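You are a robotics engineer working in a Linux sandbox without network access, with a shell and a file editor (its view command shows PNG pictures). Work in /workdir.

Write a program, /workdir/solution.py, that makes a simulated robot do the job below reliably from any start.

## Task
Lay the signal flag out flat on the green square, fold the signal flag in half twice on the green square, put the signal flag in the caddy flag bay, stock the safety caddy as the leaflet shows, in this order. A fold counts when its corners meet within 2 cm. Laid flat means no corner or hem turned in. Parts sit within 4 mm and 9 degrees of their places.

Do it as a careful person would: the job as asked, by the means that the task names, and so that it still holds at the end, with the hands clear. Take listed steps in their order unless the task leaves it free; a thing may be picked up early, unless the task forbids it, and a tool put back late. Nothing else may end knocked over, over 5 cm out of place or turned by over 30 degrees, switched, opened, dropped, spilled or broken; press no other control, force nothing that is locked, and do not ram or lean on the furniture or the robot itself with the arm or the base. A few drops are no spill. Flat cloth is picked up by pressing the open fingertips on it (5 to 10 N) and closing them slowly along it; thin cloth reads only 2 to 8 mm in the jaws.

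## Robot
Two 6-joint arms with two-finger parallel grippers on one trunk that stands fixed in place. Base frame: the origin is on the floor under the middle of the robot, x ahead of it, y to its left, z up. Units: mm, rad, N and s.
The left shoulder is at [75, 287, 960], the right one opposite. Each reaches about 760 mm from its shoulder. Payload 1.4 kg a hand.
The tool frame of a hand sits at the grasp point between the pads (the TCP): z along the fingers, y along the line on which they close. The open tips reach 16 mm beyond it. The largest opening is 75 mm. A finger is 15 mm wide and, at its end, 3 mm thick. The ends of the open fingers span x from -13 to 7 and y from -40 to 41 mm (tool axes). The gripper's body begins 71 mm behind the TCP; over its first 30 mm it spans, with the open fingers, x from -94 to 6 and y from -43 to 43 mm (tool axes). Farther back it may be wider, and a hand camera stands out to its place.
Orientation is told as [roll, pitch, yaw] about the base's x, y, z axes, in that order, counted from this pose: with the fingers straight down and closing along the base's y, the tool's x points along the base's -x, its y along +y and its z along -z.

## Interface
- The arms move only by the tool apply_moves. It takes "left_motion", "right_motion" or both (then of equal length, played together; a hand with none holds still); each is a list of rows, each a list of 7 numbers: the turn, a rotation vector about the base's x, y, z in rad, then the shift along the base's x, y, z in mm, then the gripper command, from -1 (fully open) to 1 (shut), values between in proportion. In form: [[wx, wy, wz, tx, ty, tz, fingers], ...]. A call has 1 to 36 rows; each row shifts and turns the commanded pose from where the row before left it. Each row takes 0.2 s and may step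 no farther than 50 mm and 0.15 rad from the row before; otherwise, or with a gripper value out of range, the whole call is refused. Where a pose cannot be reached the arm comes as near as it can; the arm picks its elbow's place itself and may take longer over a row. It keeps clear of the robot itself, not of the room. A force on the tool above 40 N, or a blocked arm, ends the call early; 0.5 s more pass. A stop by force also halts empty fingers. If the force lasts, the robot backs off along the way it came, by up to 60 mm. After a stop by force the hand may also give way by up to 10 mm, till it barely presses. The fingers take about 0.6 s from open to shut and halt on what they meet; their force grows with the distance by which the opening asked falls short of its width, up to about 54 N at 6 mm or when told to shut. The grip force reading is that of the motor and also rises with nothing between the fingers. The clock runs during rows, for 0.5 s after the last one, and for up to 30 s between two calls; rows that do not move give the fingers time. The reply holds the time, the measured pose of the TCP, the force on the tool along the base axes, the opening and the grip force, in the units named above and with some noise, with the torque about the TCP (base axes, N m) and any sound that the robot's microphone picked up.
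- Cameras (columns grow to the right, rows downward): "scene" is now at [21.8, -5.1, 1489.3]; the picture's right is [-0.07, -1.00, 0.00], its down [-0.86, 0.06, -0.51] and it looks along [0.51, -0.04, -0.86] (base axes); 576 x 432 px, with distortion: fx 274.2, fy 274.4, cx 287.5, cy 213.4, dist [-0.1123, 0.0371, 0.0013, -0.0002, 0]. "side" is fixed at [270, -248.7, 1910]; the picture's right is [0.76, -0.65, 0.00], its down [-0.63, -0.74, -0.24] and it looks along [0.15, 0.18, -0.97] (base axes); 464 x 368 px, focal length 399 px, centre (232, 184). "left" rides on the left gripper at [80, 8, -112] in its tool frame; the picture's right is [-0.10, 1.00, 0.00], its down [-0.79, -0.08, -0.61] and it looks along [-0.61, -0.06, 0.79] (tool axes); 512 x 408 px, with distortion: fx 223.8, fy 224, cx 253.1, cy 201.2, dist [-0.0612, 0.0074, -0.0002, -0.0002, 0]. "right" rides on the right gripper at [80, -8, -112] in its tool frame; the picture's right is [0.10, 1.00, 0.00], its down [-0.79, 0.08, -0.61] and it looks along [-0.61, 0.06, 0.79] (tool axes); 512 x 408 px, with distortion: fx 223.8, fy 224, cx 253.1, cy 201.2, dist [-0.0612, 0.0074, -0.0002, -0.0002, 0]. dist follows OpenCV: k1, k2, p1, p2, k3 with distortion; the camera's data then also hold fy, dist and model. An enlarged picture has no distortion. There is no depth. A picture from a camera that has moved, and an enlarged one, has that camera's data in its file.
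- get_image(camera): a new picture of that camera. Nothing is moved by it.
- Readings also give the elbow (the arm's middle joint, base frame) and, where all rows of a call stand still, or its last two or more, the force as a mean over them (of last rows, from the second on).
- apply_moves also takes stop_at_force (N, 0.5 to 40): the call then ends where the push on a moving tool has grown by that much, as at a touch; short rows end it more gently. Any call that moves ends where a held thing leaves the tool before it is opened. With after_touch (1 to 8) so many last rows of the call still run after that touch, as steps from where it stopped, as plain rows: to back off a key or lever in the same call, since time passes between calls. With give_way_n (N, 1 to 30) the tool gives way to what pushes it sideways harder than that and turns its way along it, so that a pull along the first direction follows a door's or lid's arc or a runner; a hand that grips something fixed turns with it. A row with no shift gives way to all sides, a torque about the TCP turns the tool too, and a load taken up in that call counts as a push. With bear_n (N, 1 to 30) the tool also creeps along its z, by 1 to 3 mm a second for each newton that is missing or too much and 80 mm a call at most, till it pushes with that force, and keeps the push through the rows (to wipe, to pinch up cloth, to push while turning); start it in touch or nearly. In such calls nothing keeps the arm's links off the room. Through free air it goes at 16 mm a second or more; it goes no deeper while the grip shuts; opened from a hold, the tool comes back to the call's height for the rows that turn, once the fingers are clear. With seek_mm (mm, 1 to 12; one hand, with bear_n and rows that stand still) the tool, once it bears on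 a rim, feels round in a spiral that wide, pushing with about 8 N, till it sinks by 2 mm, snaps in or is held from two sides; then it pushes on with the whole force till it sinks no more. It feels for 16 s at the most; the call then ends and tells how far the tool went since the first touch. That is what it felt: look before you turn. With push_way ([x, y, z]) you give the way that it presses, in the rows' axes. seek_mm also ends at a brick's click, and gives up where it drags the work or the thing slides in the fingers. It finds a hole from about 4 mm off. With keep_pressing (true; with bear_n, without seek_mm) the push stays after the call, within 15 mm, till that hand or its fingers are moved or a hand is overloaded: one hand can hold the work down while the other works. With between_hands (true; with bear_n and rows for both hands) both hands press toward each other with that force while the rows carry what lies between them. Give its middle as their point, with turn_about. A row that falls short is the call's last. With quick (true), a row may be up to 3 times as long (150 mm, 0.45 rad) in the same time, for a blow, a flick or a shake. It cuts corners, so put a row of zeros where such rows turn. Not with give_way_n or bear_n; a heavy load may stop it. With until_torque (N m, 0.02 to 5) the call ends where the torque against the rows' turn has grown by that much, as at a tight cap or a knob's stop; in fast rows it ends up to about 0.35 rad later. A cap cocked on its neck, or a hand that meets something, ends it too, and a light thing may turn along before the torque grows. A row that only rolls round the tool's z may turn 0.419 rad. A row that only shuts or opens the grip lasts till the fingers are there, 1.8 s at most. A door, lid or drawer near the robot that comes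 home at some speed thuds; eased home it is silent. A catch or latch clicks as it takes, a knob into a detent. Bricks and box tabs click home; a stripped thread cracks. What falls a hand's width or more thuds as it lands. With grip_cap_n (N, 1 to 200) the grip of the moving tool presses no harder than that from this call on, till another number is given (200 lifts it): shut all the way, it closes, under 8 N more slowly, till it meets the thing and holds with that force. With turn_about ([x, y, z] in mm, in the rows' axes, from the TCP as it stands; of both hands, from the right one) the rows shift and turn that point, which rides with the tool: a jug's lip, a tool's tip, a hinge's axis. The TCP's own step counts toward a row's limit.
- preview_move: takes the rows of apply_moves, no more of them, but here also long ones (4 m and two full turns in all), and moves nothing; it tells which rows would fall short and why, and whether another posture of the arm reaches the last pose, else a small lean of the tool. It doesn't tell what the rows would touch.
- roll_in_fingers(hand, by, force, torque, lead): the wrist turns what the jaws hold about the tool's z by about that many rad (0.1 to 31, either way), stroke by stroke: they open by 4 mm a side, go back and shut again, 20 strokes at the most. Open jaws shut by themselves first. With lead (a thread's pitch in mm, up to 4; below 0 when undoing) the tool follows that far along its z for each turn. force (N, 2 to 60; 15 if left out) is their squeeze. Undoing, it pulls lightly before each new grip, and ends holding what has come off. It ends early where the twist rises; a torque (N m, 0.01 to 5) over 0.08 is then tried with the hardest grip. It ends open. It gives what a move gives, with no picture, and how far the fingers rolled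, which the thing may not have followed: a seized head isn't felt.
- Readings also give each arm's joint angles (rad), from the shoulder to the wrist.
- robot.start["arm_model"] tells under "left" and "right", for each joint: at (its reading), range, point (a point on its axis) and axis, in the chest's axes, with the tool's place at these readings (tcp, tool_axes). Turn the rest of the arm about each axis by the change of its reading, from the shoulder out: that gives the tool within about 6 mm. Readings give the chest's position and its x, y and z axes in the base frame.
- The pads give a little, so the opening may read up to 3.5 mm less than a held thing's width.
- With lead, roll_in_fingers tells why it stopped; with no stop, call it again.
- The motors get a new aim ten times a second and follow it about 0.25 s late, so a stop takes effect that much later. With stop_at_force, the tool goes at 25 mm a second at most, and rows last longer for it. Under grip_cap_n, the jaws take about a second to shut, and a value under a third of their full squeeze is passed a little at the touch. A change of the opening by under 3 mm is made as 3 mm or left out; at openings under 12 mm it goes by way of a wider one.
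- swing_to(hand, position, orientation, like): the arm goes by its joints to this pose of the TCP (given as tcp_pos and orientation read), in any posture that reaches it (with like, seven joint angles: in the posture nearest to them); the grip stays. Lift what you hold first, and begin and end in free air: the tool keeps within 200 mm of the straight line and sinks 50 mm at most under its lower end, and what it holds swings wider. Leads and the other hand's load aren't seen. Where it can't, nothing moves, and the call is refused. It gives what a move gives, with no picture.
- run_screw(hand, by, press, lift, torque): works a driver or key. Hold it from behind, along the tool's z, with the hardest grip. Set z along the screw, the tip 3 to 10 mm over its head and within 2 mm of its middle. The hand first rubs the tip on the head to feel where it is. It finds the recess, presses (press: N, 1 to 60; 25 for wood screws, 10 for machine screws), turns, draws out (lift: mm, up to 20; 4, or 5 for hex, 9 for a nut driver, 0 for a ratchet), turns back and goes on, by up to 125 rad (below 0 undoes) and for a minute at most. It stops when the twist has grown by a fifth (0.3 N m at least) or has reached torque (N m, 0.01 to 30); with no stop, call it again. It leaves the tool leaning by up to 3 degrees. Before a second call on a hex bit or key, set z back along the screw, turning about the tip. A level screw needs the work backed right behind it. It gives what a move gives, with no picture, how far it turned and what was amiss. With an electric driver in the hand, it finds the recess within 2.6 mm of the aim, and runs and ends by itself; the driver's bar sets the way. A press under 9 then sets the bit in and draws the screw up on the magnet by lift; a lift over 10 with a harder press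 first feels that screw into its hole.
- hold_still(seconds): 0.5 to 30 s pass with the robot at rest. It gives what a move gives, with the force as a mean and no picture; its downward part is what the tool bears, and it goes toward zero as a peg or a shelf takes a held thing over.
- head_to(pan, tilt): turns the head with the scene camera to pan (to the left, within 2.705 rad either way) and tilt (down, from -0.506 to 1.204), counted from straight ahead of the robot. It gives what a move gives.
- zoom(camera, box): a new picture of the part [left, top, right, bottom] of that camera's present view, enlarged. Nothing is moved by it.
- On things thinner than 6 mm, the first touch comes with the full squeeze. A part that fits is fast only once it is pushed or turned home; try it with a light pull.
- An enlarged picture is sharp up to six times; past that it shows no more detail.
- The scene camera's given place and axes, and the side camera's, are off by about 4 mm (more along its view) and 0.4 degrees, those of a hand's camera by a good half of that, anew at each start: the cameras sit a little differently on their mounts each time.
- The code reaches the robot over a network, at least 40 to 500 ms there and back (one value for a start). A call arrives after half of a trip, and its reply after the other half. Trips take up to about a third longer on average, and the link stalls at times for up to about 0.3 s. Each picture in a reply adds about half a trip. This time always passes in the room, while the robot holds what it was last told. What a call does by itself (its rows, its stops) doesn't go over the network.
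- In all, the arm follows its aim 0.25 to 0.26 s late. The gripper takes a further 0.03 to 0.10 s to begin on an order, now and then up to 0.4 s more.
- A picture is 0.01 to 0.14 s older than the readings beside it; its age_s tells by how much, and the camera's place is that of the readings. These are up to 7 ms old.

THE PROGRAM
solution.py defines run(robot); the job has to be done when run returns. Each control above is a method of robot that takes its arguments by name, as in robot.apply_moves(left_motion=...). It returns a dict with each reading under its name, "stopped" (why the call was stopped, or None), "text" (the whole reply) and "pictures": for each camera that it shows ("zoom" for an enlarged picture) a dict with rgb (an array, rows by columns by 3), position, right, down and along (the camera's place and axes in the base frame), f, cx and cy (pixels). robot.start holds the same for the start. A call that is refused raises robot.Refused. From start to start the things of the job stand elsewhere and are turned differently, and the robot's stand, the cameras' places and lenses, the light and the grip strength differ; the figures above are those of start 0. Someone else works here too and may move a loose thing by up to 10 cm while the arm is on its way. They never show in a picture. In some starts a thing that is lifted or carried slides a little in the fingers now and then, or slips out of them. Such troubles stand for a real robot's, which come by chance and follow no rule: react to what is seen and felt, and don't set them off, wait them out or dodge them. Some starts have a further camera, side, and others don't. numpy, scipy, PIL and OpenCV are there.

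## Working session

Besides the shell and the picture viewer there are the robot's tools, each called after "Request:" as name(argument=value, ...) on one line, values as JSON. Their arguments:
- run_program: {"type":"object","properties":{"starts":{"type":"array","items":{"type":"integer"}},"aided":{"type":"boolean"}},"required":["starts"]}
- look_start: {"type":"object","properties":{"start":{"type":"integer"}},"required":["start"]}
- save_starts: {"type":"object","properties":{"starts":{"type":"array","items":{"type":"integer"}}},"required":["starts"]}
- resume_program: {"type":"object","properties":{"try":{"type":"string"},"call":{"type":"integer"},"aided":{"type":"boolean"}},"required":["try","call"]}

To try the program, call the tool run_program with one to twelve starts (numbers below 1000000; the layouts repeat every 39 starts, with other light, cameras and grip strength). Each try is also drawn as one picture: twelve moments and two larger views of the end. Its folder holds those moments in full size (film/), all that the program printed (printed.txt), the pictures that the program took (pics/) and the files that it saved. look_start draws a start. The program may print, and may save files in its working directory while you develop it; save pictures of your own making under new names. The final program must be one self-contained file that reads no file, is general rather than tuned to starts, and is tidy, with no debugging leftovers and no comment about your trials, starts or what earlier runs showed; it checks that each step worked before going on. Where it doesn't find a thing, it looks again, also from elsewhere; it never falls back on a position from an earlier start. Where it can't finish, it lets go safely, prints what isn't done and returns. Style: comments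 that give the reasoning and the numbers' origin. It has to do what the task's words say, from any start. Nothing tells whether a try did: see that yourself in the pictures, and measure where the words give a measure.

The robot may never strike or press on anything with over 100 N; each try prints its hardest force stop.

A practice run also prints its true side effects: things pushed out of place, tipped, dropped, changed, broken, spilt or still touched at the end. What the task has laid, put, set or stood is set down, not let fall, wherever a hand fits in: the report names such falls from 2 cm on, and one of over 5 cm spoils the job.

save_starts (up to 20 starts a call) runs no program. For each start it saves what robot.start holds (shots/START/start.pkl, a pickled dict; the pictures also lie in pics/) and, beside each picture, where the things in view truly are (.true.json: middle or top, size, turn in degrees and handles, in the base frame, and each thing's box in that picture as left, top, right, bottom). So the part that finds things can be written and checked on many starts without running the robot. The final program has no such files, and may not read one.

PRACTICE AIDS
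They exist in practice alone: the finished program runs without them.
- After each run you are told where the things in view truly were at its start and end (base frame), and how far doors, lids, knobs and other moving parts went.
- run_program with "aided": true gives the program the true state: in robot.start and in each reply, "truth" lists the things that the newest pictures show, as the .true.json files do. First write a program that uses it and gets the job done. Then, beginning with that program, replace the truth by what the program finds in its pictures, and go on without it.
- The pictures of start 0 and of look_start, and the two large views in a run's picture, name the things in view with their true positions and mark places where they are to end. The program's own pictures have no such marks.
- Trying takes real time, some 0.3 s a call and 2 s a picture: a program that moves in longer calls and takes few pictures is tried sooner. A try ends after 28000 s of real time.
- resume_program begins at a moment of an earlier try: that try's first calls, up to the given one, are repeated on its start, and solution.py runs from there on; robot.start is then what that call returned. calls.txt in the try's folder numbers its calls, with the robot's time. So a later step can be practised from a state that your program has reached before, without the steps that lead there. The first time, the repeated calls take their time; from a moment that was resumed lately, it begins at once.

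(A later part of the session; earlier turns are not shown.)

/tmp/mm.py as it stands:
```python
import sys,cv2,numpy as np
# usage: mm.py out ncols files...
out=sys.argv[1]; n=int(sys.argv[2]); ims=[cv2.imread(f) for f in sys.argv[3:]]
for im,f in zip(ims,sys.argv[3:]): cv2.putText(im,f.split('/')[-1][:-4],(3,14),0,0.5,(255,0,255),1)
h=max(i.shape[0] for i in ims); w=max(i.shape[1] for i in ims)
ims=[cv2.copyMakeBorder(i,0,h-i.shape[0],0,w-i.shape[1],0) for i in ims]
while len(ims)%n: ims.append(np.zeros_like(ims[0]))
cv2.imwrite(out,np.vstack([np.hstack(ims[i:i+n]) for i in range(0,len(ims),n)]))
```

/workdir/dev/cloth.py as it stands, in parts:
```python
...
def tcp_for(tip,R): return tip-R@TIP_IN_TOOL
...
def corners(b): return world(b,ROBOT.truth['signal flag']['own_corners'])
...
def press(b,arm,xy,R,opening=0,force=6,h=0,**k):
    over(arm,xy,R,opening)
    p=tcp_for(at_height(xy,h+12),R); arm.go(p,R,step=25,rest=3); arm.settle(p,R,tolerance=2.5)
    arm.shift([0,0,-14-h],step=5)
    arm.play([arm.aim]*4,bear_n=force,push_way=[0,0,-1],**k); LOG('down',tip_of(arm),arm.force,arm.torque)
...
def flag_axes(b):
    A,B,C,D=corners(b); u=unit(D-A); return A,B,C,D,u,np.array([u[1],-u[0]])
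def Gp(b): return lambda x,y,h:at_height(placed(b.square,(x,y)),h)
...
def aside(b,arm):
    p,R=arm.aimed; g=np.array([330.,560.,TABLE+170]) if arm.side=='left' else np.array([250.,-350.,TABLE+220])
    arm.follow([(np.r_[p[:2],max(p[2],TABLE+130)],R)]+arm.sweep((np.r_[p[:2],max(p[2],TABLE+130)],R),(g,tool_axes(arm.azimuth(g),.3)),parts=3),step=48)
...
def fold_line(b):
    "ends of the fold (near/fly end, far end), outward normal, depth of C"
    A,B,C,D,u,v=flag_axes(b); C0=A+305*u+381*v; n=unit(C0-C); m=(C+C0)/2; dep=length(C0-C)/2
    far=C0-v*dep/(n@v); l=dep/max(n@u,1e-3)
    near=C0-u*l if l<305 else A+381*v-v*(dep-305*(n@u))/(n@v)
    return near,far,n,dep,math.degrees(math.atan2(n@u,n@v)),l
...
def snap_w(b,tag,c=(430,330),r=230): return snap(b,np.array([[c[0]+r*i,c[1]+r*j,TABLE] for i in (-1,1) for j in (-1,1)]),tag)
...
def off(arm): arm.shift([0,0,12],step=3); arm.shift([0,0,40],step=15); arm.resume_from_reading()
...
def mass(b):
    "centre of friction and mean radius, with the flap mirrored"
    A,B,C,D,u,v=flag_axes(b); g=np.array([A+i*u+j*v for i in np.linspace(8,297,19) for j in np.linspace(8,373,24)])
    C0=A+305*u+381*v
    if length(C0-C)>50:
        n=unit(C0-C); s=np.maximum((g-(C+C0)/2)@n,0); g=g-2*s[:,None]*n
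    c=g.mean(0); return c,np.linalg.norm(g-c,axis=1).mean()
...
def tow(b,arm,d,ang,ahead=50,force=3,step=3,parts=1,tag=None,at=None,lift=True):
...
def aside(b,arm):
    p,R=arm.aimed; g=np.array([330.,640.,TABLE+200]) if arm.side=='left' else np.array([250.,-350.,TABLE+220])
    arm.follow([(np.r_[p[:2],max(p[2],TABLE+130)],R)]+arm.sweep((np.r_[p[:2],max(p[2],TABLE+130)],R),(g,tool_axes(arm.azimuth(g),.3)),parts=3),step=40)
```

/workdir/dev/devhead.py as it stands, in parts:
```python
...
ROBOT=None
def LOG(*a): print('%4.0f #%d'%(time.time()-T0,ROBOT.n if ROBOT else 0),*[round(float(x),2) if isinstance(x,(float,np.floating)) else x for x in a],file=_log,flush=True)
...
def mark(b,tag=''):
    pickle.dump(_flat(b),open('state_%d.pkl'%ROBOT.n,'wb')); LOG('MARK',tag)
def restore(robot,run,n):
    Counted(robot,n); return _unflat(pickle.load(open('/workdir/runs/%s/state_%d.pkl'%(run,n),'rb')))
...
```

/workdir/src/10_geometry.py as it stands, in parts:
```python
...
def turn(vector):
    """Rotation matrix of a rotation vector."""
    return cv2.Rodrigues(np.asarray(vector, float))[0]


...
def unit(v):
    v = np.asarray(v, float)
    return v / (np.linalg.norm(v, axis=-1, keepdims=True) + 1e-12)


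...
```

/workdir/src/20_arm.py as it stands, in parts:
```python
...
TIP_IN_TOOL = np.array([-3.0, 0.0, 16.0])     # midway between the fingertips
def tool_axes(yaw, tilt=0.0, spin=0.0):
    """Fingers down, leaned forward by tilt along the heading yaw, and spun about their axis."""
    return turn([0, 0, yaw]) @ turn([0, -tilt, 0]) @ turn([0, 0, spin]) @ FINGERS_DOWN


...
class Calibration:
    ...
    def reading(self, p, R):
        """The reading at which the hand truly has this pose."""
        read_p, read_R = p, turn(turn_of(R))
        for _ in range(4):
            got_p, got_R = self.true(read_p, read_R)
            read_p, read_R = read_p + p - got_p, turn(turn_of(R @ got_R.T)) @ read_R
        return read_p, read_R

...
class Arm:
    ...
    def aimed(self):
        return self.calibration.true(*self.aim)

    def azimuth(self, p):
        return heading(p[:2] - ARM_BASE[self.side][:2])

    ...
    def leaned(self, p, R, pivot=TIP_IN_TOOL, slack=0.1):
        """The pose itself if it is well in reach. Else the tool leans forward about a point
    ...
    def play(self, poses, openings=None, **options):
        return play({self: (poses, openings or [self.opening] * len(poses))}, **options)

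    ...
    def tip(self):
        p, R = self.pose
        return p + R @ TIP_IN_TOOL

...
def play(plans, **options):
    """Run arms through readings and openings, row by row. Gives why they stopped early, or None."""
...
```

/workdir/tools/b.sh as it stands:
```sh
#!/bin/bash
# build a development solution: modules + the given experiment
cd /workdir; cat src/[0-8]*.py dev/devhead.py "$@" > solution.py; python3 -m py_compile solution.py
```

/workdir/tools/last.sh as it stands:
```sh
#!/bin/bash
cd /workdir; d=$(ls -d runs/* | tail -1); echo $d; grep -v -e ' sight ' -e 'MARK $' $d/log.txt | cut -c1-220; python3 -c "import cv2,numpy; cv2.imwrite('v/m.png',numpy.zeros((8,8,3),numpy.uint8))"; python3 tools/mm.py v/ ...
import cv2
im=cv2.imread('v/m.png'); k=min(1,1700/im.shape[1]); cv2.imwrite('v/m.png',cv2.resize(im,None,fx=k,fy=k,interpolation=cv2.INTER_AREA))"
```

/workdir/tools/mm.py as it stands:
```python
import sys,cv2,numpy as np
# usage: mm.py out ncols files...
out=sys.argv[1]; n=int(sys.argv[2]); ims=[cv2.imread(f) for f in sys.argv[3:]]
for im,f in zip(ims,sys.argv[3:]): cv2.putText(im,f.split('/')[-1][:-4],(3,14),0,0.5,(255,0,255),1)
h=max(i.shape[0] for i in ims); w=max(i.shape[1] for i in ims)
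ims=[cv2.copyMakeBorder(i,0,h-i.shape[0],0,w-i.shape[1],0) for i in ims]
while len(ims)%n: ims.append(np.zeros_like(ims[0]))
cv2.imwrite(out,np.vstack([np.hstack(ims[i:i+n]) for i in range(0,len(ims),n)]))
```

```bash
cd /workdir; cat dev/devhead.py; cat src/00_head.py; cat src/20_arm.py
```

```text
import pickle, time, os
np.set_printoptions(precision=2,suppress=True,linewidth=190)
T0=time.time()
_log=open('log.txt','w')
class Counted:
    def __init__(s,robot,n=0): s.r=robot; s.n=n; s.start=robot.start; s.Refused=robot.Refused; s.last=None; s.truth={}; s.trace=open('trace.txt','w'); global ROBOT; ROBOT=s
    def __getattr__(s,k):
        f=getattr(s.r,k)
        def call(**a):
            s.n+=1; r=f(**a); s.last=r
            for t in r.get('truth',[]) or []: s.truth[t['name']]=t
            if 'clock' in r:
                for h in ('left','right'):
                    if h+'_motion' in a or a.get('hand')==h: print(s.n,r['clock'],h,len(a.get(h+'_motion',[])),{x:y for x,y in a.items() if 'motion' not in x},r[h+'_tcp_pos'],r[h+'_orientation'],r[h+'_wrist_force'],r[h+'_ft_torque'],r[h+'_finger_gap'],r[h+'_grip_force'],r['stopped'],[l for l in r['text'].split('\n') if 'sound' in l or 'hear' in l or 'short' in l],file=s.trace,flush=True)
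            return r
        return call
ROBOT=None
def LOG(*a): print('%4.0f #%d'%(time.time()-T0,ROBOT.n if ROBOT else 0),*[round(float(x),2) if isinstance(x,(float,np.floating)) else x for x in a],file=_log,flush=True)
def _flat(o):
    if isinstance(o,(list,tuple)): return type(o)(_flat(x) for x in o)
    if isinstance(o,dict): return {k:_flat(v) for k,v in o.items()}
    if isinstance(o,Counted): return {'__robot__':1}
    if type(o).__name__ in globals() and hasattr(o,'__dict__'): return {'__cls__':type(o).__name__,'d':_flat(vars(o))}
    return o
def _unflat(o):
    if isinstance(o,(list,tuple)): return type(o)(_unflat(x) for x in o)
    if isinstance(o,dict):
        if '__robot__' in o: return ROBOT
        if '__cls__' in o:
            x=object.__new__(globals()[o['__cls__']]); vars(x).update(_unflat(o['d'])); return x
        return {k:_unflat(v) for k,v in o.items()}
    return o
def mark(b,tag=''):
    pickle.dump(_flat(b),open('state_%d.pkl'%ROBOT.n,'wb')); LOG('MARK',tag)
def restore(robot,run,n):
    Counted(robot,n); return _unflat(pickle.load(open('/workdir/runs/%s/state_%d.pkl'%(run,n),'rb')))
def snap(b,pts,tag):
    v=b.close_up(pts); cv2.imwrite('s%03d_%s.png'%(ROBOT.n,tag),v.rgb[:,:,::-1]); t=ROBOT.truth.get('signal flag')
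    if t: LOG('snap',tag,str(t['own_corners']).replace('.0','').replace(' ',''),t['top_z'],t['lies_open'])
    return v
def snap_sq(b,tag): return snap(b,np.vstack([at_height(placed(b.square,box_corners(SQUARE,40)),h) for h in (0,120)]),tag)
def snap_at(b,p,tag,r=70): return snap(b,np.array(p)+r*np.array([[1,1,0],[-1,-1,0],[1,-1,0],[-1,1,0]]),tag)
def snap_hand(b,arm,tag):
    v=b.enlarge(arm.side,arm.lens.at(*arm.camera_pose(*arm.pose)),arm.pose[0]+np.array([[-45,-75,-10],[-45,75,-10],[30,0,20]])@(arm.pose[1]@FINGERS_DOWN).T); cv2.imwrite('s%03d_%s.png'%(ROBOT.n,tag),v.rgb[:,:,::-1])
def snap_side(b,p,tag,r=120):
    v=b.enlarge('side',View(ROBOT.r.get_image(camera='side')['pictures']['side']),np.array(p)+r*np.array([[1,1,0],[-1,-1,0],[1,-1,0],[-1,1,0]])); ROBOT.n+=1; cv2.imwrite('s%03d_%s.png'%(ROBOT.n,tag),v.rgb[:,:,::-1])
def world(b,p):
    "true base-frame point -> the program's frame"
    t=ROBOT.truth['green square']['top']
    return placed(b.square,np.array(p,float)[...,:2]-t[:2])
def start_up(robot):
    b=Bench(Counted(robot)); L,R=b.left,b.right
    b.park(L); b.park(R); b.survey()
    G=lambda x,y:placed(b.square,(x,y))
    b.calibrate(L,[(G(-60,-100),230,0),(G(30,-220),200,0),(G(-150,-200),150,.6),(G(-150,130),160,-.7),(G(60,-150),130,-.3),(G(-40,-330),150,0),(G(-100,0),220,0)])
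    b.park(L); C=lambda x,y:placed(b.caddy,(x,y))
    b.calibrate(R,[(C(-60,-60),260,0),(C(40,-100),220,.6),(C(-100,0),160,-.6),(C(60,30),170,0),(C(-60,200),170,0),(C(-140,120),150,.5),(C(20,0),130,0)])
    b.park(R)
    return b
"""Flatten and fold the signal flag, stow it, and stock the safety caddy."""
import copy
import math

import cv2
import numpy as np
from scipy import ndimage
from scipy.optimize import least_squares
from scipy.spatial.transform import Rotation

# ---------------------------------------------------------------------------
# The things of the job. Lengths are in mm and were measured in enlarged
# pictures. Where the things stand is always found anew.
# ---------------------------------------------------------------------------
TABLE = 740.0                    # height of the bench top
SQUARE = (360.0, 440.0)          # green square: depth, width
# The caddy's own x points from the flag bay to the foam, its y to the left.
CADDY = (320.0, 234.0)
RIM, FOAM, FLOOR = 40.0, 34.0, 4.0   # heights over the bench
BAY_MIDDLE, BAY = (-63.0, 0.0), (184.0, 224.0)
HOLES = {                        # x, y, radius; who goes where is the leaflet's "from above"
    "signal horn": (122.2, 80.0, 24.5),
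    "flashlight": (122.2, 18.0, 18.5),
    "spare plug tube": (122.2, -36.1, 14.5),
    "shear pin tube": (122.2, -86.1, 12.5),
    "large bung": (63.2, 83.0, 21.5),
    "medium bung": (63.2, 24.0, 16.5),
    "small bung": (63.2, -26.1, 11.5),
    "patch tub": (63.2, -82.1, 20.0),
}
UP = np.array([0.0, 0.0, 1.0])


class Failed(Exception):
    """A step did not work and cannot be mended."""


# ---------------------------------------------------------------------------
# The arms
# ---------------------------------------------------------------------------
# Links and joint ranges as robot.start["arm_model"] gives them. The angles used here are
# azimuth, shoulder, elbow, wrist pitch, wrist roll and spin, all 0 with the upper arm
# upright, the forearm level and the fingers straight down.
ARM_BASE = {"left": np.array([60.0, 300.0, 960.0]), "right": np.array([60.0, -300.0, 960.0])}
LINKS = np.array([[20.0, 0, 0], [0, 0, 264.0], [245.0, 0, 60.0], [0, 0, -74.0], [-44.0, 0, -166.3]])
JOINT_LOW = np.array([-2.5, -1.536, -1.33, -3.107, -1.536, -2.059])   # -1.33: elbow straight
JOINT_HIGH = np.array([2.5, 2.059, 1.483, -0.035, 1.536, 2.059])
FINGERS_DOWN = np.diag([-1.0, 1.0, -1.0])
FULL_GAP = 75.0
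TIP_IN_TOOL = np.array([-3.0, 0.0, 16.0])     # midway between the fingertips


def tool_axes(yaw, tilt=0.0, spin=0.0):
    """Fingers down, leaned forward by tilt along the heading yaw, and spun about their axis."""
    return turn([0, 0, yaw]) @ turn([0, -tilt, 0]) @ turn([0, 0, spin]) @ FINGERS_DOWN


def chain(side, q):
    """Places of shoulder, elbow, the two wrist joints and the TCP, and the tool's axes."""
    turns = [[0, 0, q[0]], [0, q[1], 0], [0, q[2], 0], [0, q[3], 0]]
    p, R, points = ARM_BASE[side], np.eye(3), []
    for step, link in zip([*map(turn, turns), turn([q[4], 0, 0]) @ turn([0, 0, q[5]])], LINKS):
        R = R @ step
        p = p + R @ link
        points.append(p)
    return np.array(points), R @ FINGERS_DOWN


def joint_angles(side, p, R):
    """Elbow-up angles for a TCP pose; the elbow is left straight where it is out of reach."""
    wrist = p - R @ FINGERS_DOWN @ LINKS[4] - ARM_BASE[side]
    azimuth = heading(wrist)
    m = turn([0, 0, -azimuth]) @ R @ FINGERS_DOWN
    pitch, roll = math.atan2(m[0, 2], m[2, 2]), -math.asin(np.clip(m[1, 2], -1, 1))
    spin = math.atan2(m[1, 0], m[1, 1])
    out = math.hypot(*wrist[:2]) - LINKS[0, 0] - LINKS[3, 2] * math.sin(pitch)
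    rise = wrist[2] - LINKS[3, 2] * math.cos(pitch)
    upper, fore, span = LINKS[1, 2], length(LINKS[2]), math.hypot(out, rise)
    at_shoulder = math.acos(np.clip((upper ** 2 + span ** 2 - fore ** 2) / (2 * upper * span), -1, 1))
    at_elbow = math.acos(np.clip((upper ** 2 + fore ** 2 - span ** 2) / (2 * upper * fore), -1, 1))
    shoulder = math.atan2(out, rise) - at_shoulder
    elbow = math.pi / 2 + math.atan2(LINKS[2, 2], LINKS[2, 0]) - at_elbow
    return np.array([azimuth, shoulder, elbow, pitch - shoulder - elbow, roll, spin])


class Calibration:
    """How the true pose of a hand differs from its reading, learnt from its camera.

    The 21 numbers: zero errors of the six joints, sag of the three that bear weight, and a
    turn and shift each at the tool and at the arm's base."""

    SPREAD = np.r_[[0.015] * 3, [0.06] * 3, [0.002, 0.003, 0.012],
                   [0.015] * 3, [5.0] * 3, [0.006] * 3, [18.0] * 3]
    # Play in the joints: how well a pose repeats (rad, mm).
    PLAY = np.r_[[0.003] * 3, [0.8] * 3]

    def __init__(self, side):
        self.side, self.x, self.sightings = side, np.zeros(21), []

    def posture(self, p, R):
        """What the model needs of a reading: joint angles, levers of the weight, pose."""
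        q = joint_angles(self.side, p, R)
        points, axes = chain(self.side, q)
        out = (points - points[0])[:, :2] @ toward(q[0]) / 100
        hand = 0.7 * out[3] + 0.3 * out[4]      # about where the hand's weight acts
        levers = np.array([1.1 * out[1] + 0.6 * out[2] + 1.5 * hand,
                           0.6 * (out[2] - out[1]) + 1.5 * (hand - out[1]), 1.5 * (hand - out[2])])
        return q, levers, p - points[4], turn(turn_of(R @ axes.T))

    def predict(self, x, posture):
        q, levers, rest_p, rest_R = posture
        points, R = chain(self.side, q + x[:6] + np.r_[0, x[6:9] * levers, 0, 0])
        p, R = points[4] + rest_p + R @ x[12:15], rest_R @ R @ turn(x[9:12])
        base, lean = ARM_BASE[self.side], turn(x[15:18])
        return base + lean @ (p - base) + x[18:], lean @ R

    def true(self, p, R):
        return self.predict(self.x, self.posture(p, R))

    def reading(self, p, R):
        """The reading at which the hand truly has this pose."""
        read_p, read_R = p, turn(turn_of(R))
        for _ in range(4):
            got_p, got_R = self.true(read_p, read_R)
            read_p, read_R = read_p + p - got_p, turn(turn_of(R @ got_R.T)) @ read_R
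        return read_p, read_R

    def learn(self, read, true, information):
        """Add a sighting: the reading, the true pose, and how firmly the picture fixed that
        pose (information matrix of a turn about the TCP and a shift)."""
        softened = information - information @ np.linalg.solve(
            information + np.diag(self.PLAY ** -2), information)
        values, vectors = np.linalg.eigh(softened)
        weights = (vectors * np.sqrt(np.maximum(values, 0))).T
        self.sightings = self.sightings[-59:] + [(self.posture(*read), true, weights)]

        def misses(scaled):
            rows = [scaled]
            for posture, (true_p, true_R), weights in self.sightings:
                p, R = self.predict(scaled * self.SPREAD, posture)
                rows.append(weights @ np.r_[cv2.Rodrigues(R @ true_R.T)[0].ravel(), p - true_p])
            return np.concatenate(rows)

        self.x = self.SPREAD * least_squares(misses, self.x / self.SPREAD, loss="soft_l1",
                                             f_scale=2.5, max_nfev=6).x


class Arm:
    """One arm. Poses passed in and out are true poses; readings stay inside."""

    def __init__(self, robot, side):
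        self.robot, self.side = robot, side
        self.calibration = Calibration(side)
        self.note(robot.start)
        self.aim = self.read            # the commanded pose, which rows go on from
        self.opening = self.gap
        self.lens = View(robot.start["pictures"][side])
        self.mount = self.read[1].T @ (self.lens.p - self.read[0]), self.read[1].T @ self.lens.R

    def note(self, reply):
        def value(name):
            return np.array(reply[f"{self.side}_{name}"], float)

        axes = Rotation.from_euler("xyz", value("orientation")).as_matrix() @ FINGERS_DOWN
        self.read = value("tcp_pos"), axes
        self.gap, self.force = float(value("finger_gap")), value("wrist_force")
        self.torque = value("ft_torque")
        if f"{self.side}_mean force" in reply:
            self.force = value("mean force")

    @property
    def pose(self):
        return self.calibration.true(*self.read)

    @property
    def aimed(self):
        return self.calibration.true(*self.aim)

    def azimuth(self, p):
        return heading(p[:2] - ARM_BASE[self.side][:2])

    def slack(self, p, R):
        """How far (rad) the joints stay from their limits at a pose; not over 0 if out of reach."""
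        q = joint_angles(self.side, *self.calibration.reading(p, R))
        room = np.minimum(q - JOINT_LOW, JOINT_HIGH - q)
        # A straightening elbow loses reach and stiffness long before its limit.
        return float(min(room.min(), 0.3 * (q[2] - JOINT_LOW[2])))

    def leaned(self, p, R, pivot=TIP_IN_TOOL, slack=0.1):
        """The pose itself if it is well in reach. Else the tool leans forward about a point
        of its own, just far enough: that brings the wrist nearer and unbends it."""
        azimuth = self.azimuth(p)
        axis = np.array([math.sin(azimuth), -math.cos(azimuth), 0])
        best = (-np.inf, p, R)
        for angle in np.radians(np.arange(0, 80, 1.5)):
            axes = turn(axis * angle) @ R
            spot = p + (R - axes) @ pivot
            room = self.slack(spot, axes)
            if room > best[0]:
                best = (room, spot, axes)
            if room > slack:
                break
        return best[1:]

    def rows(self, poses, openings):
        """Rows that take the commanded pose through these readings."""
        rows = []
        for (p, R), opening in zip(poses, openings):
            fingers = float(np.clip(1 - 2 * opening / FULL_GAP, -1, 1))
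            rows.append([*map(float, turn_of(R @ self.aim[1].T)), *map(float, p - self.aim[0]), fingers])
            self.aim, self.opening = (p, R), opening
        return rows

    def play(self, poses, openings=None, **options):
        return play({self: (poses, openings or [self.opening] * len(poses))}, **options)

    def follow(self, way, opening=None, **options):
        return follow({self: way}, openings=None if opening is None else {self: opening}, **options)

    def sweep(self, start, goal, parts=6):
        """Poses from start to goal on an arc round the arm's base. The wrist joints go
        straight from one angle to the other, so none runs into its limit on the way."""
        ends = []
        for p, R in (start, goal):
            q = joint_angles(self.side, p, R)
            offset = p - ARM_BASE[self.side]
            ends.append(np.r_[heading(offset), length(offset[:2]), p[2], q[0], q[1:4].sum(), q[4:]])
        way = []
        for share in np.arange(1, parts + 1) / parts:
            bearing, out, z, azimuth, pitch, roll, spin = ends[0] + share * (ends[1] - ends[0])
            R = turn([0, 0, azimuth]) @ turn([0, pitch, 0]) @ turn([roll, 0, 0]) @ turn([0, 0, spin])
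            way.append((np.r_[ARM_BASE[self.side][:2] + out * toward(bearing), z], R @ FINGERS_DOWN))
        return way

    def go(self, p, R, **options):
        return self.follow([(np.asarray(p, float), R)], **options)

    def shift(self, by, step=10.0, rest=0, **options):
        """Shift the command in a straight line."""
        count = max(1, math.ceil(length(by) / step))
        poses = [(self.aim[0] + np.asarray(by, float) * k / count, self.aim[1]) for k in range(1, count + 1)]
        return self.play(poses + poses[-1:] * rest, **options)

    def fingers(self, opening, rows=4, rest=2, **options):
        openings = list(np.linspace(self.opening, opening, rows + 1)[1:]) + [opening] * rest
        return self.play([self.aim] * len(openings), openings, **options)

    def rest(self, seconds=0.5):
        self.note(self.robot.hold_still(seconds=seconds))

    @property
    def tip(self):
        p, R = self.pose
        return p + R @ TIP_IN_TOOL

    def resume_from_reading(self):
        """In free air, after a call that moved the command by itself."""
        self.aim = self.read[0], self.aim[1]

    def settle(self, p, R, tolerance=1.5, tries=3):
        """Friction leaves the hand up to 4 mm from its command: steer that out."""
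        goal_p, goal_R = self.calibration.reading(np.asarray(p, float), R)
        for _ in range(tries):
            off, twist = goal_p - self.read[0], turn_of(goal_R @ self.read[1].T)
            if length(off) < tolerance and length(twist) < 0.02:
                break
            off, twist = off * min(1, 15 / (length(off) + 1e-9)), np.clip(twist, -0.05, 0.05)
            self.play([(self.aim[0] + 0.8 * off, turn(0.6 * twist) @ self.aim[1])] * 3)

    def camera_pose(self, p, R):
        return p + R @ self.mount[0], R @ self.mount[1]

    def hand_pose(self, view):
        R = view.R @ self.mount[1].T
        return view.p - R @ self.mount[0], R


def play(plans, **options):
    """Run arms through readings and openings, row by row. Gives why they stopped early, or None."""
    robot = next(iter(plans)).robot
    for first in range(0, len(next(iter(plans.values()))[0]), 36):
        part = slice(first, first + 36)
        motions = {f"{arm.side}_motion": arm.rows(poses[part], openings[part])
                   for arm, (poses, openings) in plans.items()}
        reply = robot.apply_moves(**motions, **options)
        why = reply["stopped"] or ("out of reach" if "out of reach" in reply["text"] else None)
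        for arm, (poses, _) in plans.items():
            arm.note(reply)
            if why:
                # The command now lies about as far along the rows as the tool got.
                _, R = min(poses[part], key=lambda pose: length(pose[0] - arm.read[0]))
                arm.aim = arm.read[0], R if length(turn_of(R @ arm.read[1].T)) < 0.04 else arm.read[1]
        if why:
            LOG("STOPPED", why)
            return why
    return None


def between(a, b, share):
    """The pose at a share of the straight way from pose a to pose b."""
    return a[0] + (b[0] - a[0]) * share, turn(turn_of(b[1] @ a[1].T) * share) @ a[1]


def follow(ways, step=40.0, openings=None, rest=0, **options):
    """Take arms together through equally many true poses, at most step mm a row, leaning a
    tool where it would be out of reach; then stand still for some rows."""
    def divide(a, b, step):
        # A row may turn 0.15 rad; slow moves turn more slowly too.
        count = max(max(length(b[arm][0] - a[arm][0]) / step,
                        length(turn_of(b[arm][1] @ a[arm][1].T)) / min(0.14, step / 120)) for arm in a)
        count = max(1, math.ceil(count))
        return [{arm: between(a[arm], b[arm], k / count) for arm in a} for k in range(1, count + 1)]

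    at, last, rows = {arm: arm.aimed for arm in ways}, {arm: arm.aim for arm in ways}, []
    for poses in zip(*ways.values()):
        goal = dict(zip(ways, poses))
        for row in divide(at, goal, step):
            readings = {arm: arm.calibration.reading(*arm.leaned(*row[arm], slack=0.07)) for arm in ways}
            rows += divide(last, readings, min(49.0, 1.5 * step))
            last = readings
        at = goal
    rows += rows[-1:] * rest
    return play({arm: ([row[arm] for row in rows], [(openings or {}).get(arm, arm.opening)] * len(rows))
                 for arm in ways}, **options)
```

```bash
cd /workdir; cat runs/070_start0/log.txt | cut -c1-200; cat > dev/e59.py <<'E'
def run(robot):
    b=restore(robot,'070_start0',78); L,R=b.left,b.right; G=Gp(b); snap_w(b,'start',c=(400,380)); xe=G(0,0,0)[0]-217
    A,B,C,D=corners(b); d=unit((A+D)/2-(B+C)/2); LOG(d,L.tip)
    d=np.array([1.,-.1])
    p0,R0=L.aimed; t0=(p0+R0@TIP_IN_TOOL)[:2]
    x0=0
    for j,x in enumerate((30,60,100,150,210,270)):
        z=(L.aimed[0]+L.aimed[1]@TIP_IN_TOOL)[2]; n=math.ceil(abs(x-x0)/3)
        s=L.play([L.calibration.reading(*L.leaned(tcp_for(np.r_[t0+d*q,z],R0),R0,slack=.14)) for q in np.linspace(x0,x,n+1)[1:]],bear_n=3.5,push_way=[0,0,-1]); x0=x; LOG('glide',L.tip,L.force,s)
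        snap_w(b,'p%d'%j,c=(400,380)); mark(b)
    off(L); aside(b,L); snap_w(b,'end',c=(480,380)); mark(b,'e')
E
tools/b.sh dev/cloth.py dev/e59.py
```

```text
 161 #66 snap start [[689,515,740],[427,618,740],[529,331,741],[602,222,740]] 767.0 0.73
 168 #71 down [556.11 415.57 737.55] [-1.29 -0.31  2.69] [ 0.    0.07 -0.04]
 198 #73 glide [429.36 412.3  736.21] [ 4.9 -0.1  5.1] None
 199 #74 snap p0 [[581,491,740],[338,631,740],[397,332,741],[455,215,740]] 766.0 0.73
 199 #74 MARK 
 218 #75 glide [374.43 412.02 736.2 ] [ 3.6 -0.6  5.1] None
 220 #76 snap p1 [[535,468,743],[298,629,743],[342,329,742],[401,218,740]] 770.0 0.65
 220 #76 MARK 
 233 #77 glide [340.22 411.62 735.92] [ 3.7 -0.8  6.2] None
 235 #78 snap p2 [[496,479,743],[274,642,621],[268,371,493],[375,219,740]] 768.0 0.5
 235 #78 MARK 
 241 #79 glide [311.2  411.81 736.54] [4.  0.4 6.6] None
 242 #80 snap p3 [[463,487,742],[286,631,580],[269,358,466],[350,220,740]] 766.0 0.42
 242 #80 MARK 
 248 #81 glide [285.55 412.79 736.63] [ 4.4 -0.4  6. ] None
 250 #82 snap p4 [[426,504,743],[278,594,523],[262,342,453],[328,224,740]] 760.0 0.36
 250 #82 MARK 
 265 #83 glide [366.23 414.41 735.9 ] [-3.2 -0.2  3.4] None
 267 #84 snap p5 [[465,531,740],[258,522,552],[228,385,531],[384,239,740]] 758.0 0.49
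 267 #84 MARK 
 291 #85 glide [456.21 415.04 735.47] [-3.5 -0.7  4. ] None
 293 #86 snap p6 [[554,528,740],[248,515,644],[217,373,636],[456,243,740]] 760.0 0.6
 293 #86 MARK 
 326 #87 glide [540.76 415.64 737.39] [-0.9  0.6  6.2] None
 328 #88 snap p7 [[620,528,740],[244,499,732],[232,351,752],[526,242,740]] 759.0 0.67
 328 #88 MARK 
 352 #89 glide [609.82 417.15 738.91] [-6.4  0.   5.6] None
 353 #90 snap p8 [[676,530,740],[299,494,740],[291,344,752],[584,243,740]] 762.0 0.67
 353 #90 MARK 
 367 #94 snap end [[677,530,740],[300,494,740],[292,344,752],[591,240,740]] 759.0 0.68
 367 #94 MARK e
```

Request:
resume_program(try="070_start0", call=78, aided=true)

```text
start 0: the program ran to its end; ended at 207 s after 17 calls; force stops 0; side effects: none; picture: runs/071_start0/film.png
truly, at the start (base frame, mm): signal flag middle [485.0, 176.0, 743.0], its own corners [[326.0, 320.0, 740.0], [334.0, 25.0, 740.0], [550.0, 239.0, 741.0], [629.0, 351.0, 740.0]], 74% lying open; green square top [485.0, 215.0, 740.0], turned -90.0 degrees; caddy flag bay top [437.0, -135.0, 744.0], turned -90.0 degrees; signal horn middle [485.0, -342.0, 804.0], turned 43.0 degrees; flashlight middle [572.0, -547.0, 797.0], turned 57.0 degrees; spare plug tube middle [487.0, -420.0, 790.0], turned -137.0 degrees; shear pin tube middle [365.0, -455.0, 775.0], turned -53.0 degrees; large bung middle [425.0, -474.0, 782.0], turned 18.0 degrees; medium bung middle [553.0, -440.0, 776.0], turned -125.0 degrees; small bung middle [420.0, -359.0, 770.0], turned -109.0 degrees; patch tub middle [360.0, -324.0, 778.0], turned -177.0 degrees; safety caddy middle [500.0, -135.0, 760.0], turned -90.0 degrees
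truly, at the end (base frame, mm): signal flag middle [460.0, 397.0, 743.0], its own corners [[682.0, 485.0, 740.0], [309.0, 555.0, 740.0], [248.0, 344.0, 732.0], [577.0, 200.0, 740.0]], 87% lying open; green square top [485.0, 215.0, 740.0], turned -90.0 degrees; caddy flag bay top [437.0, -135.0, 744.0], turned -90.0 degrees; signal horn middle [485.0, -342.0, 804.0], turned 43.0 degrees; flashlight middle [572.0, -547.0, 797.0], turned 57.0 degrees; spare plug tube middle [487.0, -420.0, 790.0], turned -137.0 degrees; shear pin tube middle [365.0, -455.0, 775.0], turned -53.0 degrees; large bung middle [425.0, -474.0, 782.0], turned 18.0 degrees; medium bung middle [553.0, -440.0, 776.0], turned -125.0 degrees; small bung middle [420.0, -359.0, 770.0], turned -109.0 degrees; patch tub middle [360.0, -324.0, 778.0], turned -177.0 degrees
```

```bash
cd /workdir; tools/last.sh 4
```

```text
runs/071_start0
  76 #79 snap start [[496,479,742],[278,641,621],[261,371,494],[375,219,740]] 768.0 0.51
  76 #79 [ 0.73 -0.68] [340.22 411.62 735.92]
  83 #80 glide [361.58 411.25 736.09] [-3.3 -0.6  3.5] None
  84 #81 snap p0 [[507,492,740],[287,620,619],[264,354,516],[399,220,740]] 762.0 0.56
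  93 #82 glide [390.36 408.27 735.41] [-3.2  1.4  5.1] None
  94 #83 snap p1 [[529,498,740],[271,597,630],[263,358,546],[428,219,740]] 757.0 0.63
 106 #84 glide [431.99 403.82 735.47] [-3.9 -1.3  4.5] None
 107 #85 snap p2 [[566,499,740],[248,578,665],[244,358,593],[466,214,740]] 754.0 0.72
 124 #86 glide [481.98 399.27 735.53] [-4.9 -0.4  4.2] None
 126 #87 snap p3 [[612,495,740],[253,563,711],[257,356,640],[507,209,740]] 760.0 0.79
 145 #88 glide [544.97 394.   737.39] [-4.9 -0.7  3.9] None
 147 #89 snap p4 [[642,489,740],[269,558,740],[242,348,680],[538,204,740]] 758.0 0.84
 162 #90 glide [605.04 389.13 738.63] [-6.  -0.9  4.7] None
 163 #91 snap p5 [[680,485,740],[308,555,740],[247,344,731],[576,200,740]] 759.0 0.87
 170 #95 snap end [[682,485,740],[309,555,740],[248,344,732],[577,200,740]] 759.0 0.87
 170 #95 MARK e
```

View /workdir/v/m.png

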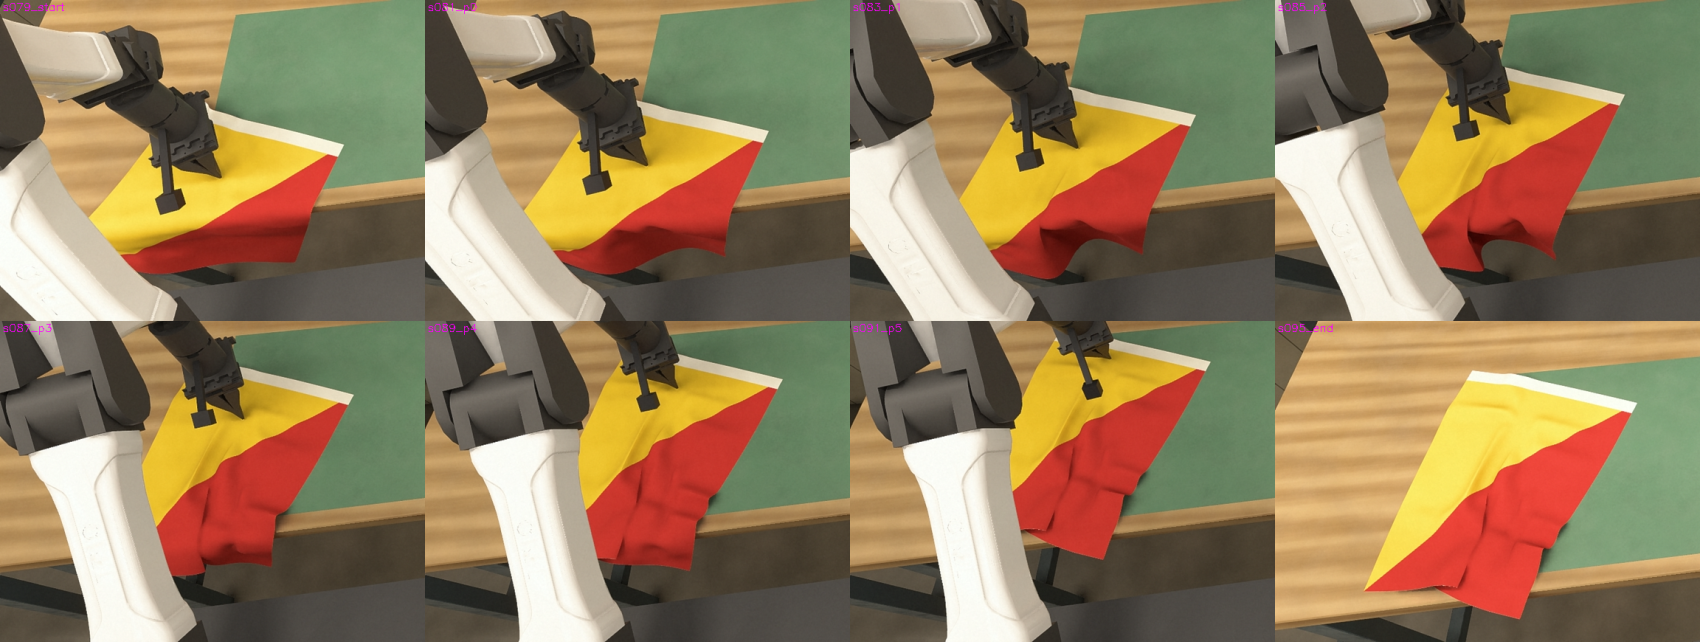

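```bash
cd /workdir; cat >> dev/cloth.py <<'E'
def slide(b,arm,d,xs,force=3.5,step=3,c=(400,380),tag='p',ang=0):
    p0,R0=arm.aimed; t0=(p0+R0@TIP_IN_TOOL)[:2]; x0=0; d=np.array(d,float)
    for j,x in enumerate(xs):
        z=(arm.aimed[0]+arm.aimed[1]@TIP_IN_TOOL)[2]; n=math.ceil(abs(x-x0)/step)
        Rq=lambda q:turn([0,0,ang*q/xs[-1]])@R0
        s=arm.play([arm.calibration.reading(*arm.leaned(tcp_for(np.r_[t0+d*q,z],Rq(q)),Rq(q),slack=.14)) for q in np.linspace(x0,x,n+1)[1:]],bear_n=force,push_way=[0,0,-1]); x0=x; LOG('glide',arm.tip,arm.force,s)
        if tag: snap_w(b,tag+'%d'%j,c=c); mark(b)
E
cat > dev/e60.py <<'E'
def run(robot):
    b=restore(robot,'070_start0',78); L,R=b.left,b.right; G=Gp(b); xe=G(0,0,0)[0]-217
    off(L); snap_w(b,'lifted',c=(400,380))
    a=np.array([435.,405]); R0=tool_axes(L.azimuth(a))
    press(b,L,a,R0,0,3)
    slide(b,L,[1,-.15],(25,50,90,140,200,240))
    off(L); aside(b,L); snap_w(b,'end',c=(480,380)); mark(b,'e')
E
tools/b.sh dev/cloth.py dev/e60.py
```

```text
(no output)
```

Request:
resume_program(try="070_start0", call=78, aided=true)

```text
start 0: the program ran to its end; ended at 218 s after 24 calls; force stops 0; side effects: signal flag on the floor; picture: runs/072_start0/film.png
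truly, at the start (base frame, mm): signal flag middle [485.0, 176.0, 743.0], its own corners [[326.0, 320.0, 740.0], [334.0, 25.0, 740.0], [550.0, 239.0, 741.0], [629.0, 351.0, 740.0]], 74% lying open; green square top [485.0, 215.0, 740.0], turned -90.0 degrees; caddy flag bay top [437.0, -135.0, 744.0], turned -90.0 degrees; signal horn middle [485.0, -342.0, 804.0], turned 43.0 degrees; flashlight middle [572.0, -547.0, 797.0], turned 57.0 degrees; spare plug tube middle [487.0, -420.0, 790.0], turned -137.0 degrees; shear pin tube middle [365.0, -455.0, 775.0], turned -53.0 degrees; large bung middle [425.0, -474.0, 782.0], turned 18.0 degrees; medium bung middle [553.0, -440.0, 776.0], turned -125.0 degrees; small bung middle [420.0, -359.0, 770.0], turned -109.0 degrees; patch tub middle [360.0, -324.0, 778.0], turned -177.0 degrees; safety caddy middle [500.0, -135.0, 760.0], turned -90.0 degrees
truly, at the end (base frame, mm): signal flag middle [331.0, 360.0, 21.0], its own corners [[461.0, 431.0, 77.0], [181.0, 404.0, 0.0], [347.0, 160.0, 7.0], [218.0, 365.0, 20.0]], 40% lying open; green square top [485.0, 215.0, 740.0], turned -90.0 degrees; caddy flag bay top [437.0, -135.0, 744.0], turned -90.0 degrees; signal horn middle [485.0, -342.0, 804.0], turned 43.0 degrees; flashlight middle [572.0, -547.0, 797.0], turned 57.0 degrees; spare plug tube middle [487.0, -420.0, 790.0], turned -137.0 degrees; shear pin tube middle [365.0, -455.0, 775.0], turned -53.0 degrees; large bung middle [425.0, -474.0, 782.0], turned 18.0 degrees; medium bung middle [553.0, -440.0, 776.0], turned -125.0 degrees; small bung middle [420.0, -359.0, 770.0], turned -109.0 degrees; patch tub middle [360.0, -324.0, 778.0], turned -177.0 degrees
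```

```bash
cd /workdir; tools/last.sh 4
```

```text
runs/072_start0
  14 #81 snap lifted [[343,534,742],[264,525,433],[274,222,440],[355,243,740]] 764.0 0.21
  31 #86 down [435.16 406.22 734.83] [-0.74 -0.11  1.27] [0.01 0.   0.04]
  33 #87 glide [443.06 404.47 734.6 ] [-6.   0.5  4.2] None
  33 #88 snap p0 [[461,431,77],[181,404,0],[347,160,7],[218,365,20]] 105.0 0.4
  35 #89 glide [466.08 401.37 734.11] [-7.4 -0.3  5.5] None
  35 #90 snap p1 [[461,431,77],[181,404,0],[347,160,7],[218,365,20]] 105.0 0.4
  38 #91 glide [504.62 397.19 735.45] [1.8 2.7 7.2] None
  39 #92 snap p2 [[461,431,77],[181,404,0],[347,160,7],[218,365,20]] 105.0 0.4
  41 #93 glide [568.64 389.8  737.38] [1.2 0.3 6.6] None
  42 #94 snap p3 [[461,431,77],[181,404,0],[347,160,7],[218,365,20]] 105.0 0.4
  45 #95 glide [631.94 379.99 740.17] [-5.1 -0.4  0.3] None
  46 #96 snap p4 [[461,431,77],[181,404,0],[347,160,7],[218,365,20]] 105.0 0.4
  49 #97 glide [667.52 374.27 737.4 ] [-14.2  -0.2  15.1] None
  49 #98 snap p5 [[461,431,77],[181,404,0],[347,160,7],[218,365,20]] 105.0 0.4
  54 #102 snap end [[461,431,77],[181,404,0],[347,160,7],[218,365,20]] 105.0 0.4
  54 #102 MARK e
```

View /workdir/v/m.png

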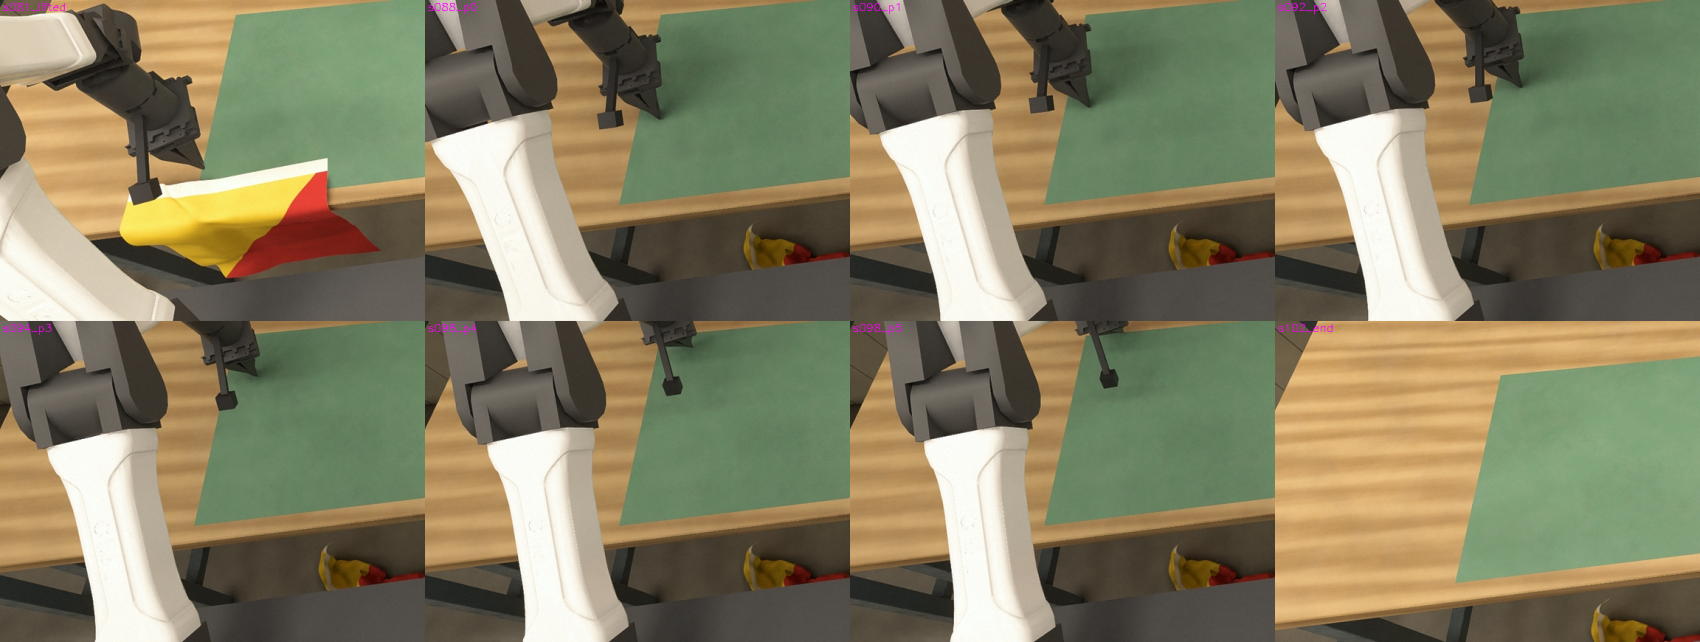

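```bash
cd /workdir; cat > dev/e61.py <<'E'
def run(robot):
    b=restore(robot,'069_start0',65); L,R=b.left,b.right; G=Gp(b); snap_w(b,'start'); xe=G(0,0,0)[0]-217
    near,far,n,dep,ang,l=fold_line(b); c,r=mass(b); xf=(near[0]+far[0])/2; LOG(near,far,c)
    tow(b,L,[xe-20-xf,0],0,ahead=25); snap_w(b,'edge'); mark(b,'edge')
    near,far,n,dep,ang,l=fold_line(b); c,r=mass(b); xf=(near[0]+far[0])/2; A,B,C,D,u,v=flag_axes(b); LOG(near,far,c)
    k=(c[1]-A[1])/u[1]; a=A+k*u+22*v; LOG('a',a,k)
    R0=tool_axes(L.azimuth(a)); press(b,L,a,R0,0,3)
    t0=L.tip[:2]; s=0
    for j in range(9):
        d=(60 if j==0 else 15); slide(b,L,[-1,0],(d,),tag='q%d'%j); s+=d
        if ROBOT.truth['signal flag']['own_corners'][2][2]<650: break
    mark(b,'dropped')
    slide(b,L,[1,-.05],(30,70,130,200,280))
    off(L); aside(b,L); snap_w(b,'end',c=(480,380)); mark(b,'e')
E
tools/b.sh dev/cloth.py dev/e61.py
```

```text
(no output)
```

Request:
resume_program(try="069_start0", call=65, aided=true)

```text
start 0: the program ran to its end; ended at 232 s after 48 calls; force stops 0; side effects: none; picture: runs/073_start0/film.png
truly, at the start (base frame, mm): signal flag middle [485.0, 176.0, 743.0], its own corners [[326.0, 320.0, 740.0], [334.0, 25.0, 740.0], [550.0, 239.0, 741.0], [629.0, 351.0, 740.0]], 74% lying open; green square top [485.0, 215.0, 740.0], turned -90.0 degrees; caddy flag bay top [437.0, -135.0, 744.0], turned -90.0 degrees; signal horn middle [485.0, -342.0, 804.0], turned 43.0 degrees; flashlight middle [572.0, -547.0, 797.0], turned 57.0 degrees; spare plug tube middle [487.0, -420.0, 790.0], turned -137.0 degrees; shear pin tube middle [365.0, -455.0, 775.0], turned -53.0 degrees; large bung middle [425.0, -474.0, 782.0], turned 18.0 degrees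; medium bung middle [553.0, -440.0, 776.0], turned -125.0 degrees; small bung middle [420.0, -359.0, 770.0], turned -109.0 degrees; patch tub middle [360.0, -324.0, 778.0], turned -177.0 degrees; safety caddy middle [500.0, -135.0, 760.0], turned -90.0 degrees
truly, at the end (base frame, mm): signal flag middle [417.0, 409.0, 743.0], its own corners [[641.0, 450.0, 740.0], [291.0, 593.0, 740.0], [213.0, 410.0, 718.0], [529.0, 215.0, 740.0]], 81% lying open; green square top [485.0, 215.0, 740.0], turned -90.0 degrees; caddy flag bay top [437.0, -135.0, 744.0], turned -90.0 degrees; signal horn middle [485.0, -342.0, 804.0], turned 43.0 degrees; flashlight middle [572.0, -547.0, 797.0], turned 57.0 degrees; spare plug tube middle [487.0, -420.0, 790.0], turned -137.0 degrees; shear pin tube middle [365.0, -455.0, 775.0], turned -53.0 degrees; large bung middle [425.0, -474.0, 782.0], turned 18.0 degrees; medium bung middle [553.0, -440.0, 776.0], turned -125.0 degrees; small bung middle [420.0, -359.0, 770.0], turned -109.0 degrees; patch tub middle [360.0, -324.0, 778.0], turned -177.0 degrees
```

```bash
cd /workdir; tools/last.sh 4
```

```text
runs/073_start0
   1 #66 snap start [[689,515,740],[427,618,740],[529,331,741],[602,222,740]] 767.0 0.73
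   1 #66 [373.2 607.2] [375.77 289.07] [485.14 425.3 ]
   1 #66 tow [485.14 425.3 ] 109.43 contact [-25.    0.1] from [460.14 425.4 ] via [393.6 425.4] to [327.06 425.38]
   8 #71 down [460.33 425.47 735.57] [-0.92 -0.07  2.48] [ 0.   -0.03 -0.01]
  42 #73 glide [329.42 423.54 736.72] [3.5 0.4 5.7] None
  50 #76 snap edge [[559,514,740],[296,617,740],[399,330,741],[472,221,740]] 765.0 0.73
  50 #76 MARK edge
  50 #76 [243.21 605.12] [245.78 286.99] [355.15 423.22]
  50 #76 a [501.83 429.3 ] 97.4
  59 #83 down [508.15 430.96 737.71] [1.04 0.59 0.03] [-0.05 -0.03 -0.01]
  83 #84 STOPPED stopped in row 20 (left hand): the arm was blocked; the commanded pose is now the measured one
  83 #84 glide [439.99 426.45 770.58] [-0.9 -0.7 -0.3] stopped in row 20 (left hand): the arm was blocked; the commanded pose is now the measured one
  85 #85 snap q00 [[490,405,741],[295,611,740],[378,322,761],[462,260,740]] 787.0 0.54
  94 #86 glide [423.5  424.61 762.58] [ 3.   1.7 -1.2] None
  95 #87 snap q10 [[493,408,741],[291,611,740],[378,322,753],[463,258,740]] 786.0 0.55
 105 #88 glide [409.59 424.9  755.06] [ 3.   0.3 -1.3] None
 107 #89 snap q20 [[495,411,741],[289,611,741],[376,321,749],[462,253,740]] 785.0 0.57
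 114 #90 glide [393.85 424.86 747.37] [ 3.3  0.  -1.8] None
 116 #91 snap q30 [[496,413,741],[287,611,742],[373,321,747],[460,251,740]] 784.0 0.56
 123 #92 glide [379.99 425.08 740.32] [ 3.2  0.3 -1.2] None
 125 #93 snap q40 [[495,416,742],[283,610,742],[369,320,746],[456,247,740]] 782.0 0.57
 134 #94 glide [368.69 425.38 735.96] [ 3.7 -0.7  6.6] None
 136 #95 snap q50 [[484,431,745],[281,604,708],[350,322,744],[448,249,740]] 775.0 0.5
 146 #96 glide [355.35 425.44 736.21] [ 3.5 -0.6  5.4] None
 149 #97 snap q60 [[467,442,757],[270,596,671],[332,323,754],[442,249,740]] 772.0 0.46
 157 #98 glide [340.36 426.15 736.3 ] [2.8 1.  5.5] None
 159 #99 snap q70 [[447,457,753],[254,584,559],[244,291,495],[405,234,740]] 761.0 0.4
 159 #99 MARK dropped
 166 #100 glide [360.1  426.31 735.6 ] [-3.1  0.2  5.5] None
 167 #101 snap p0 [[463,464,743],[284,588,572],[254,305,497],[402,227,740]] 761.0 0.42
 176 #102 glide [401.28 425.89 735.47] [-3.4  0.   4.5] None
 177 #103 snap p1 [[506,458,740],[278,603,623],[230,343,535],[414,223,740]] 762.0 0.53
 190 #104 glide [461.32 422.59 735.39] [-4.9 -0.5  5.1] None
 191 #105 snap p2 [[564,454,740],[267,602,682],[220,407,603],[455,220,740]] 763.0 0.66
 208 #106 glide [529.95 420.14 738.16] [ 1.4  1.7 10.5] None
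 209 #107 snap p3 [[598,450,740],[262,597,718],[222,411,643],[488,218,740]] 762.0 0.73
 231 #108 glide [614.99 415.15 739.61] [-2.3  0.6  1.6] None
 232 #109 snap p4 [[641,450,740],[291,593,740],[214,411,717],[529,215,740]] 762.0 0.81
 241 #113 snap end [[641,450,740],[291,593,740],[213,410,718],[529,215,740]] 763.0 0.81
 241 #113 MARK e
```

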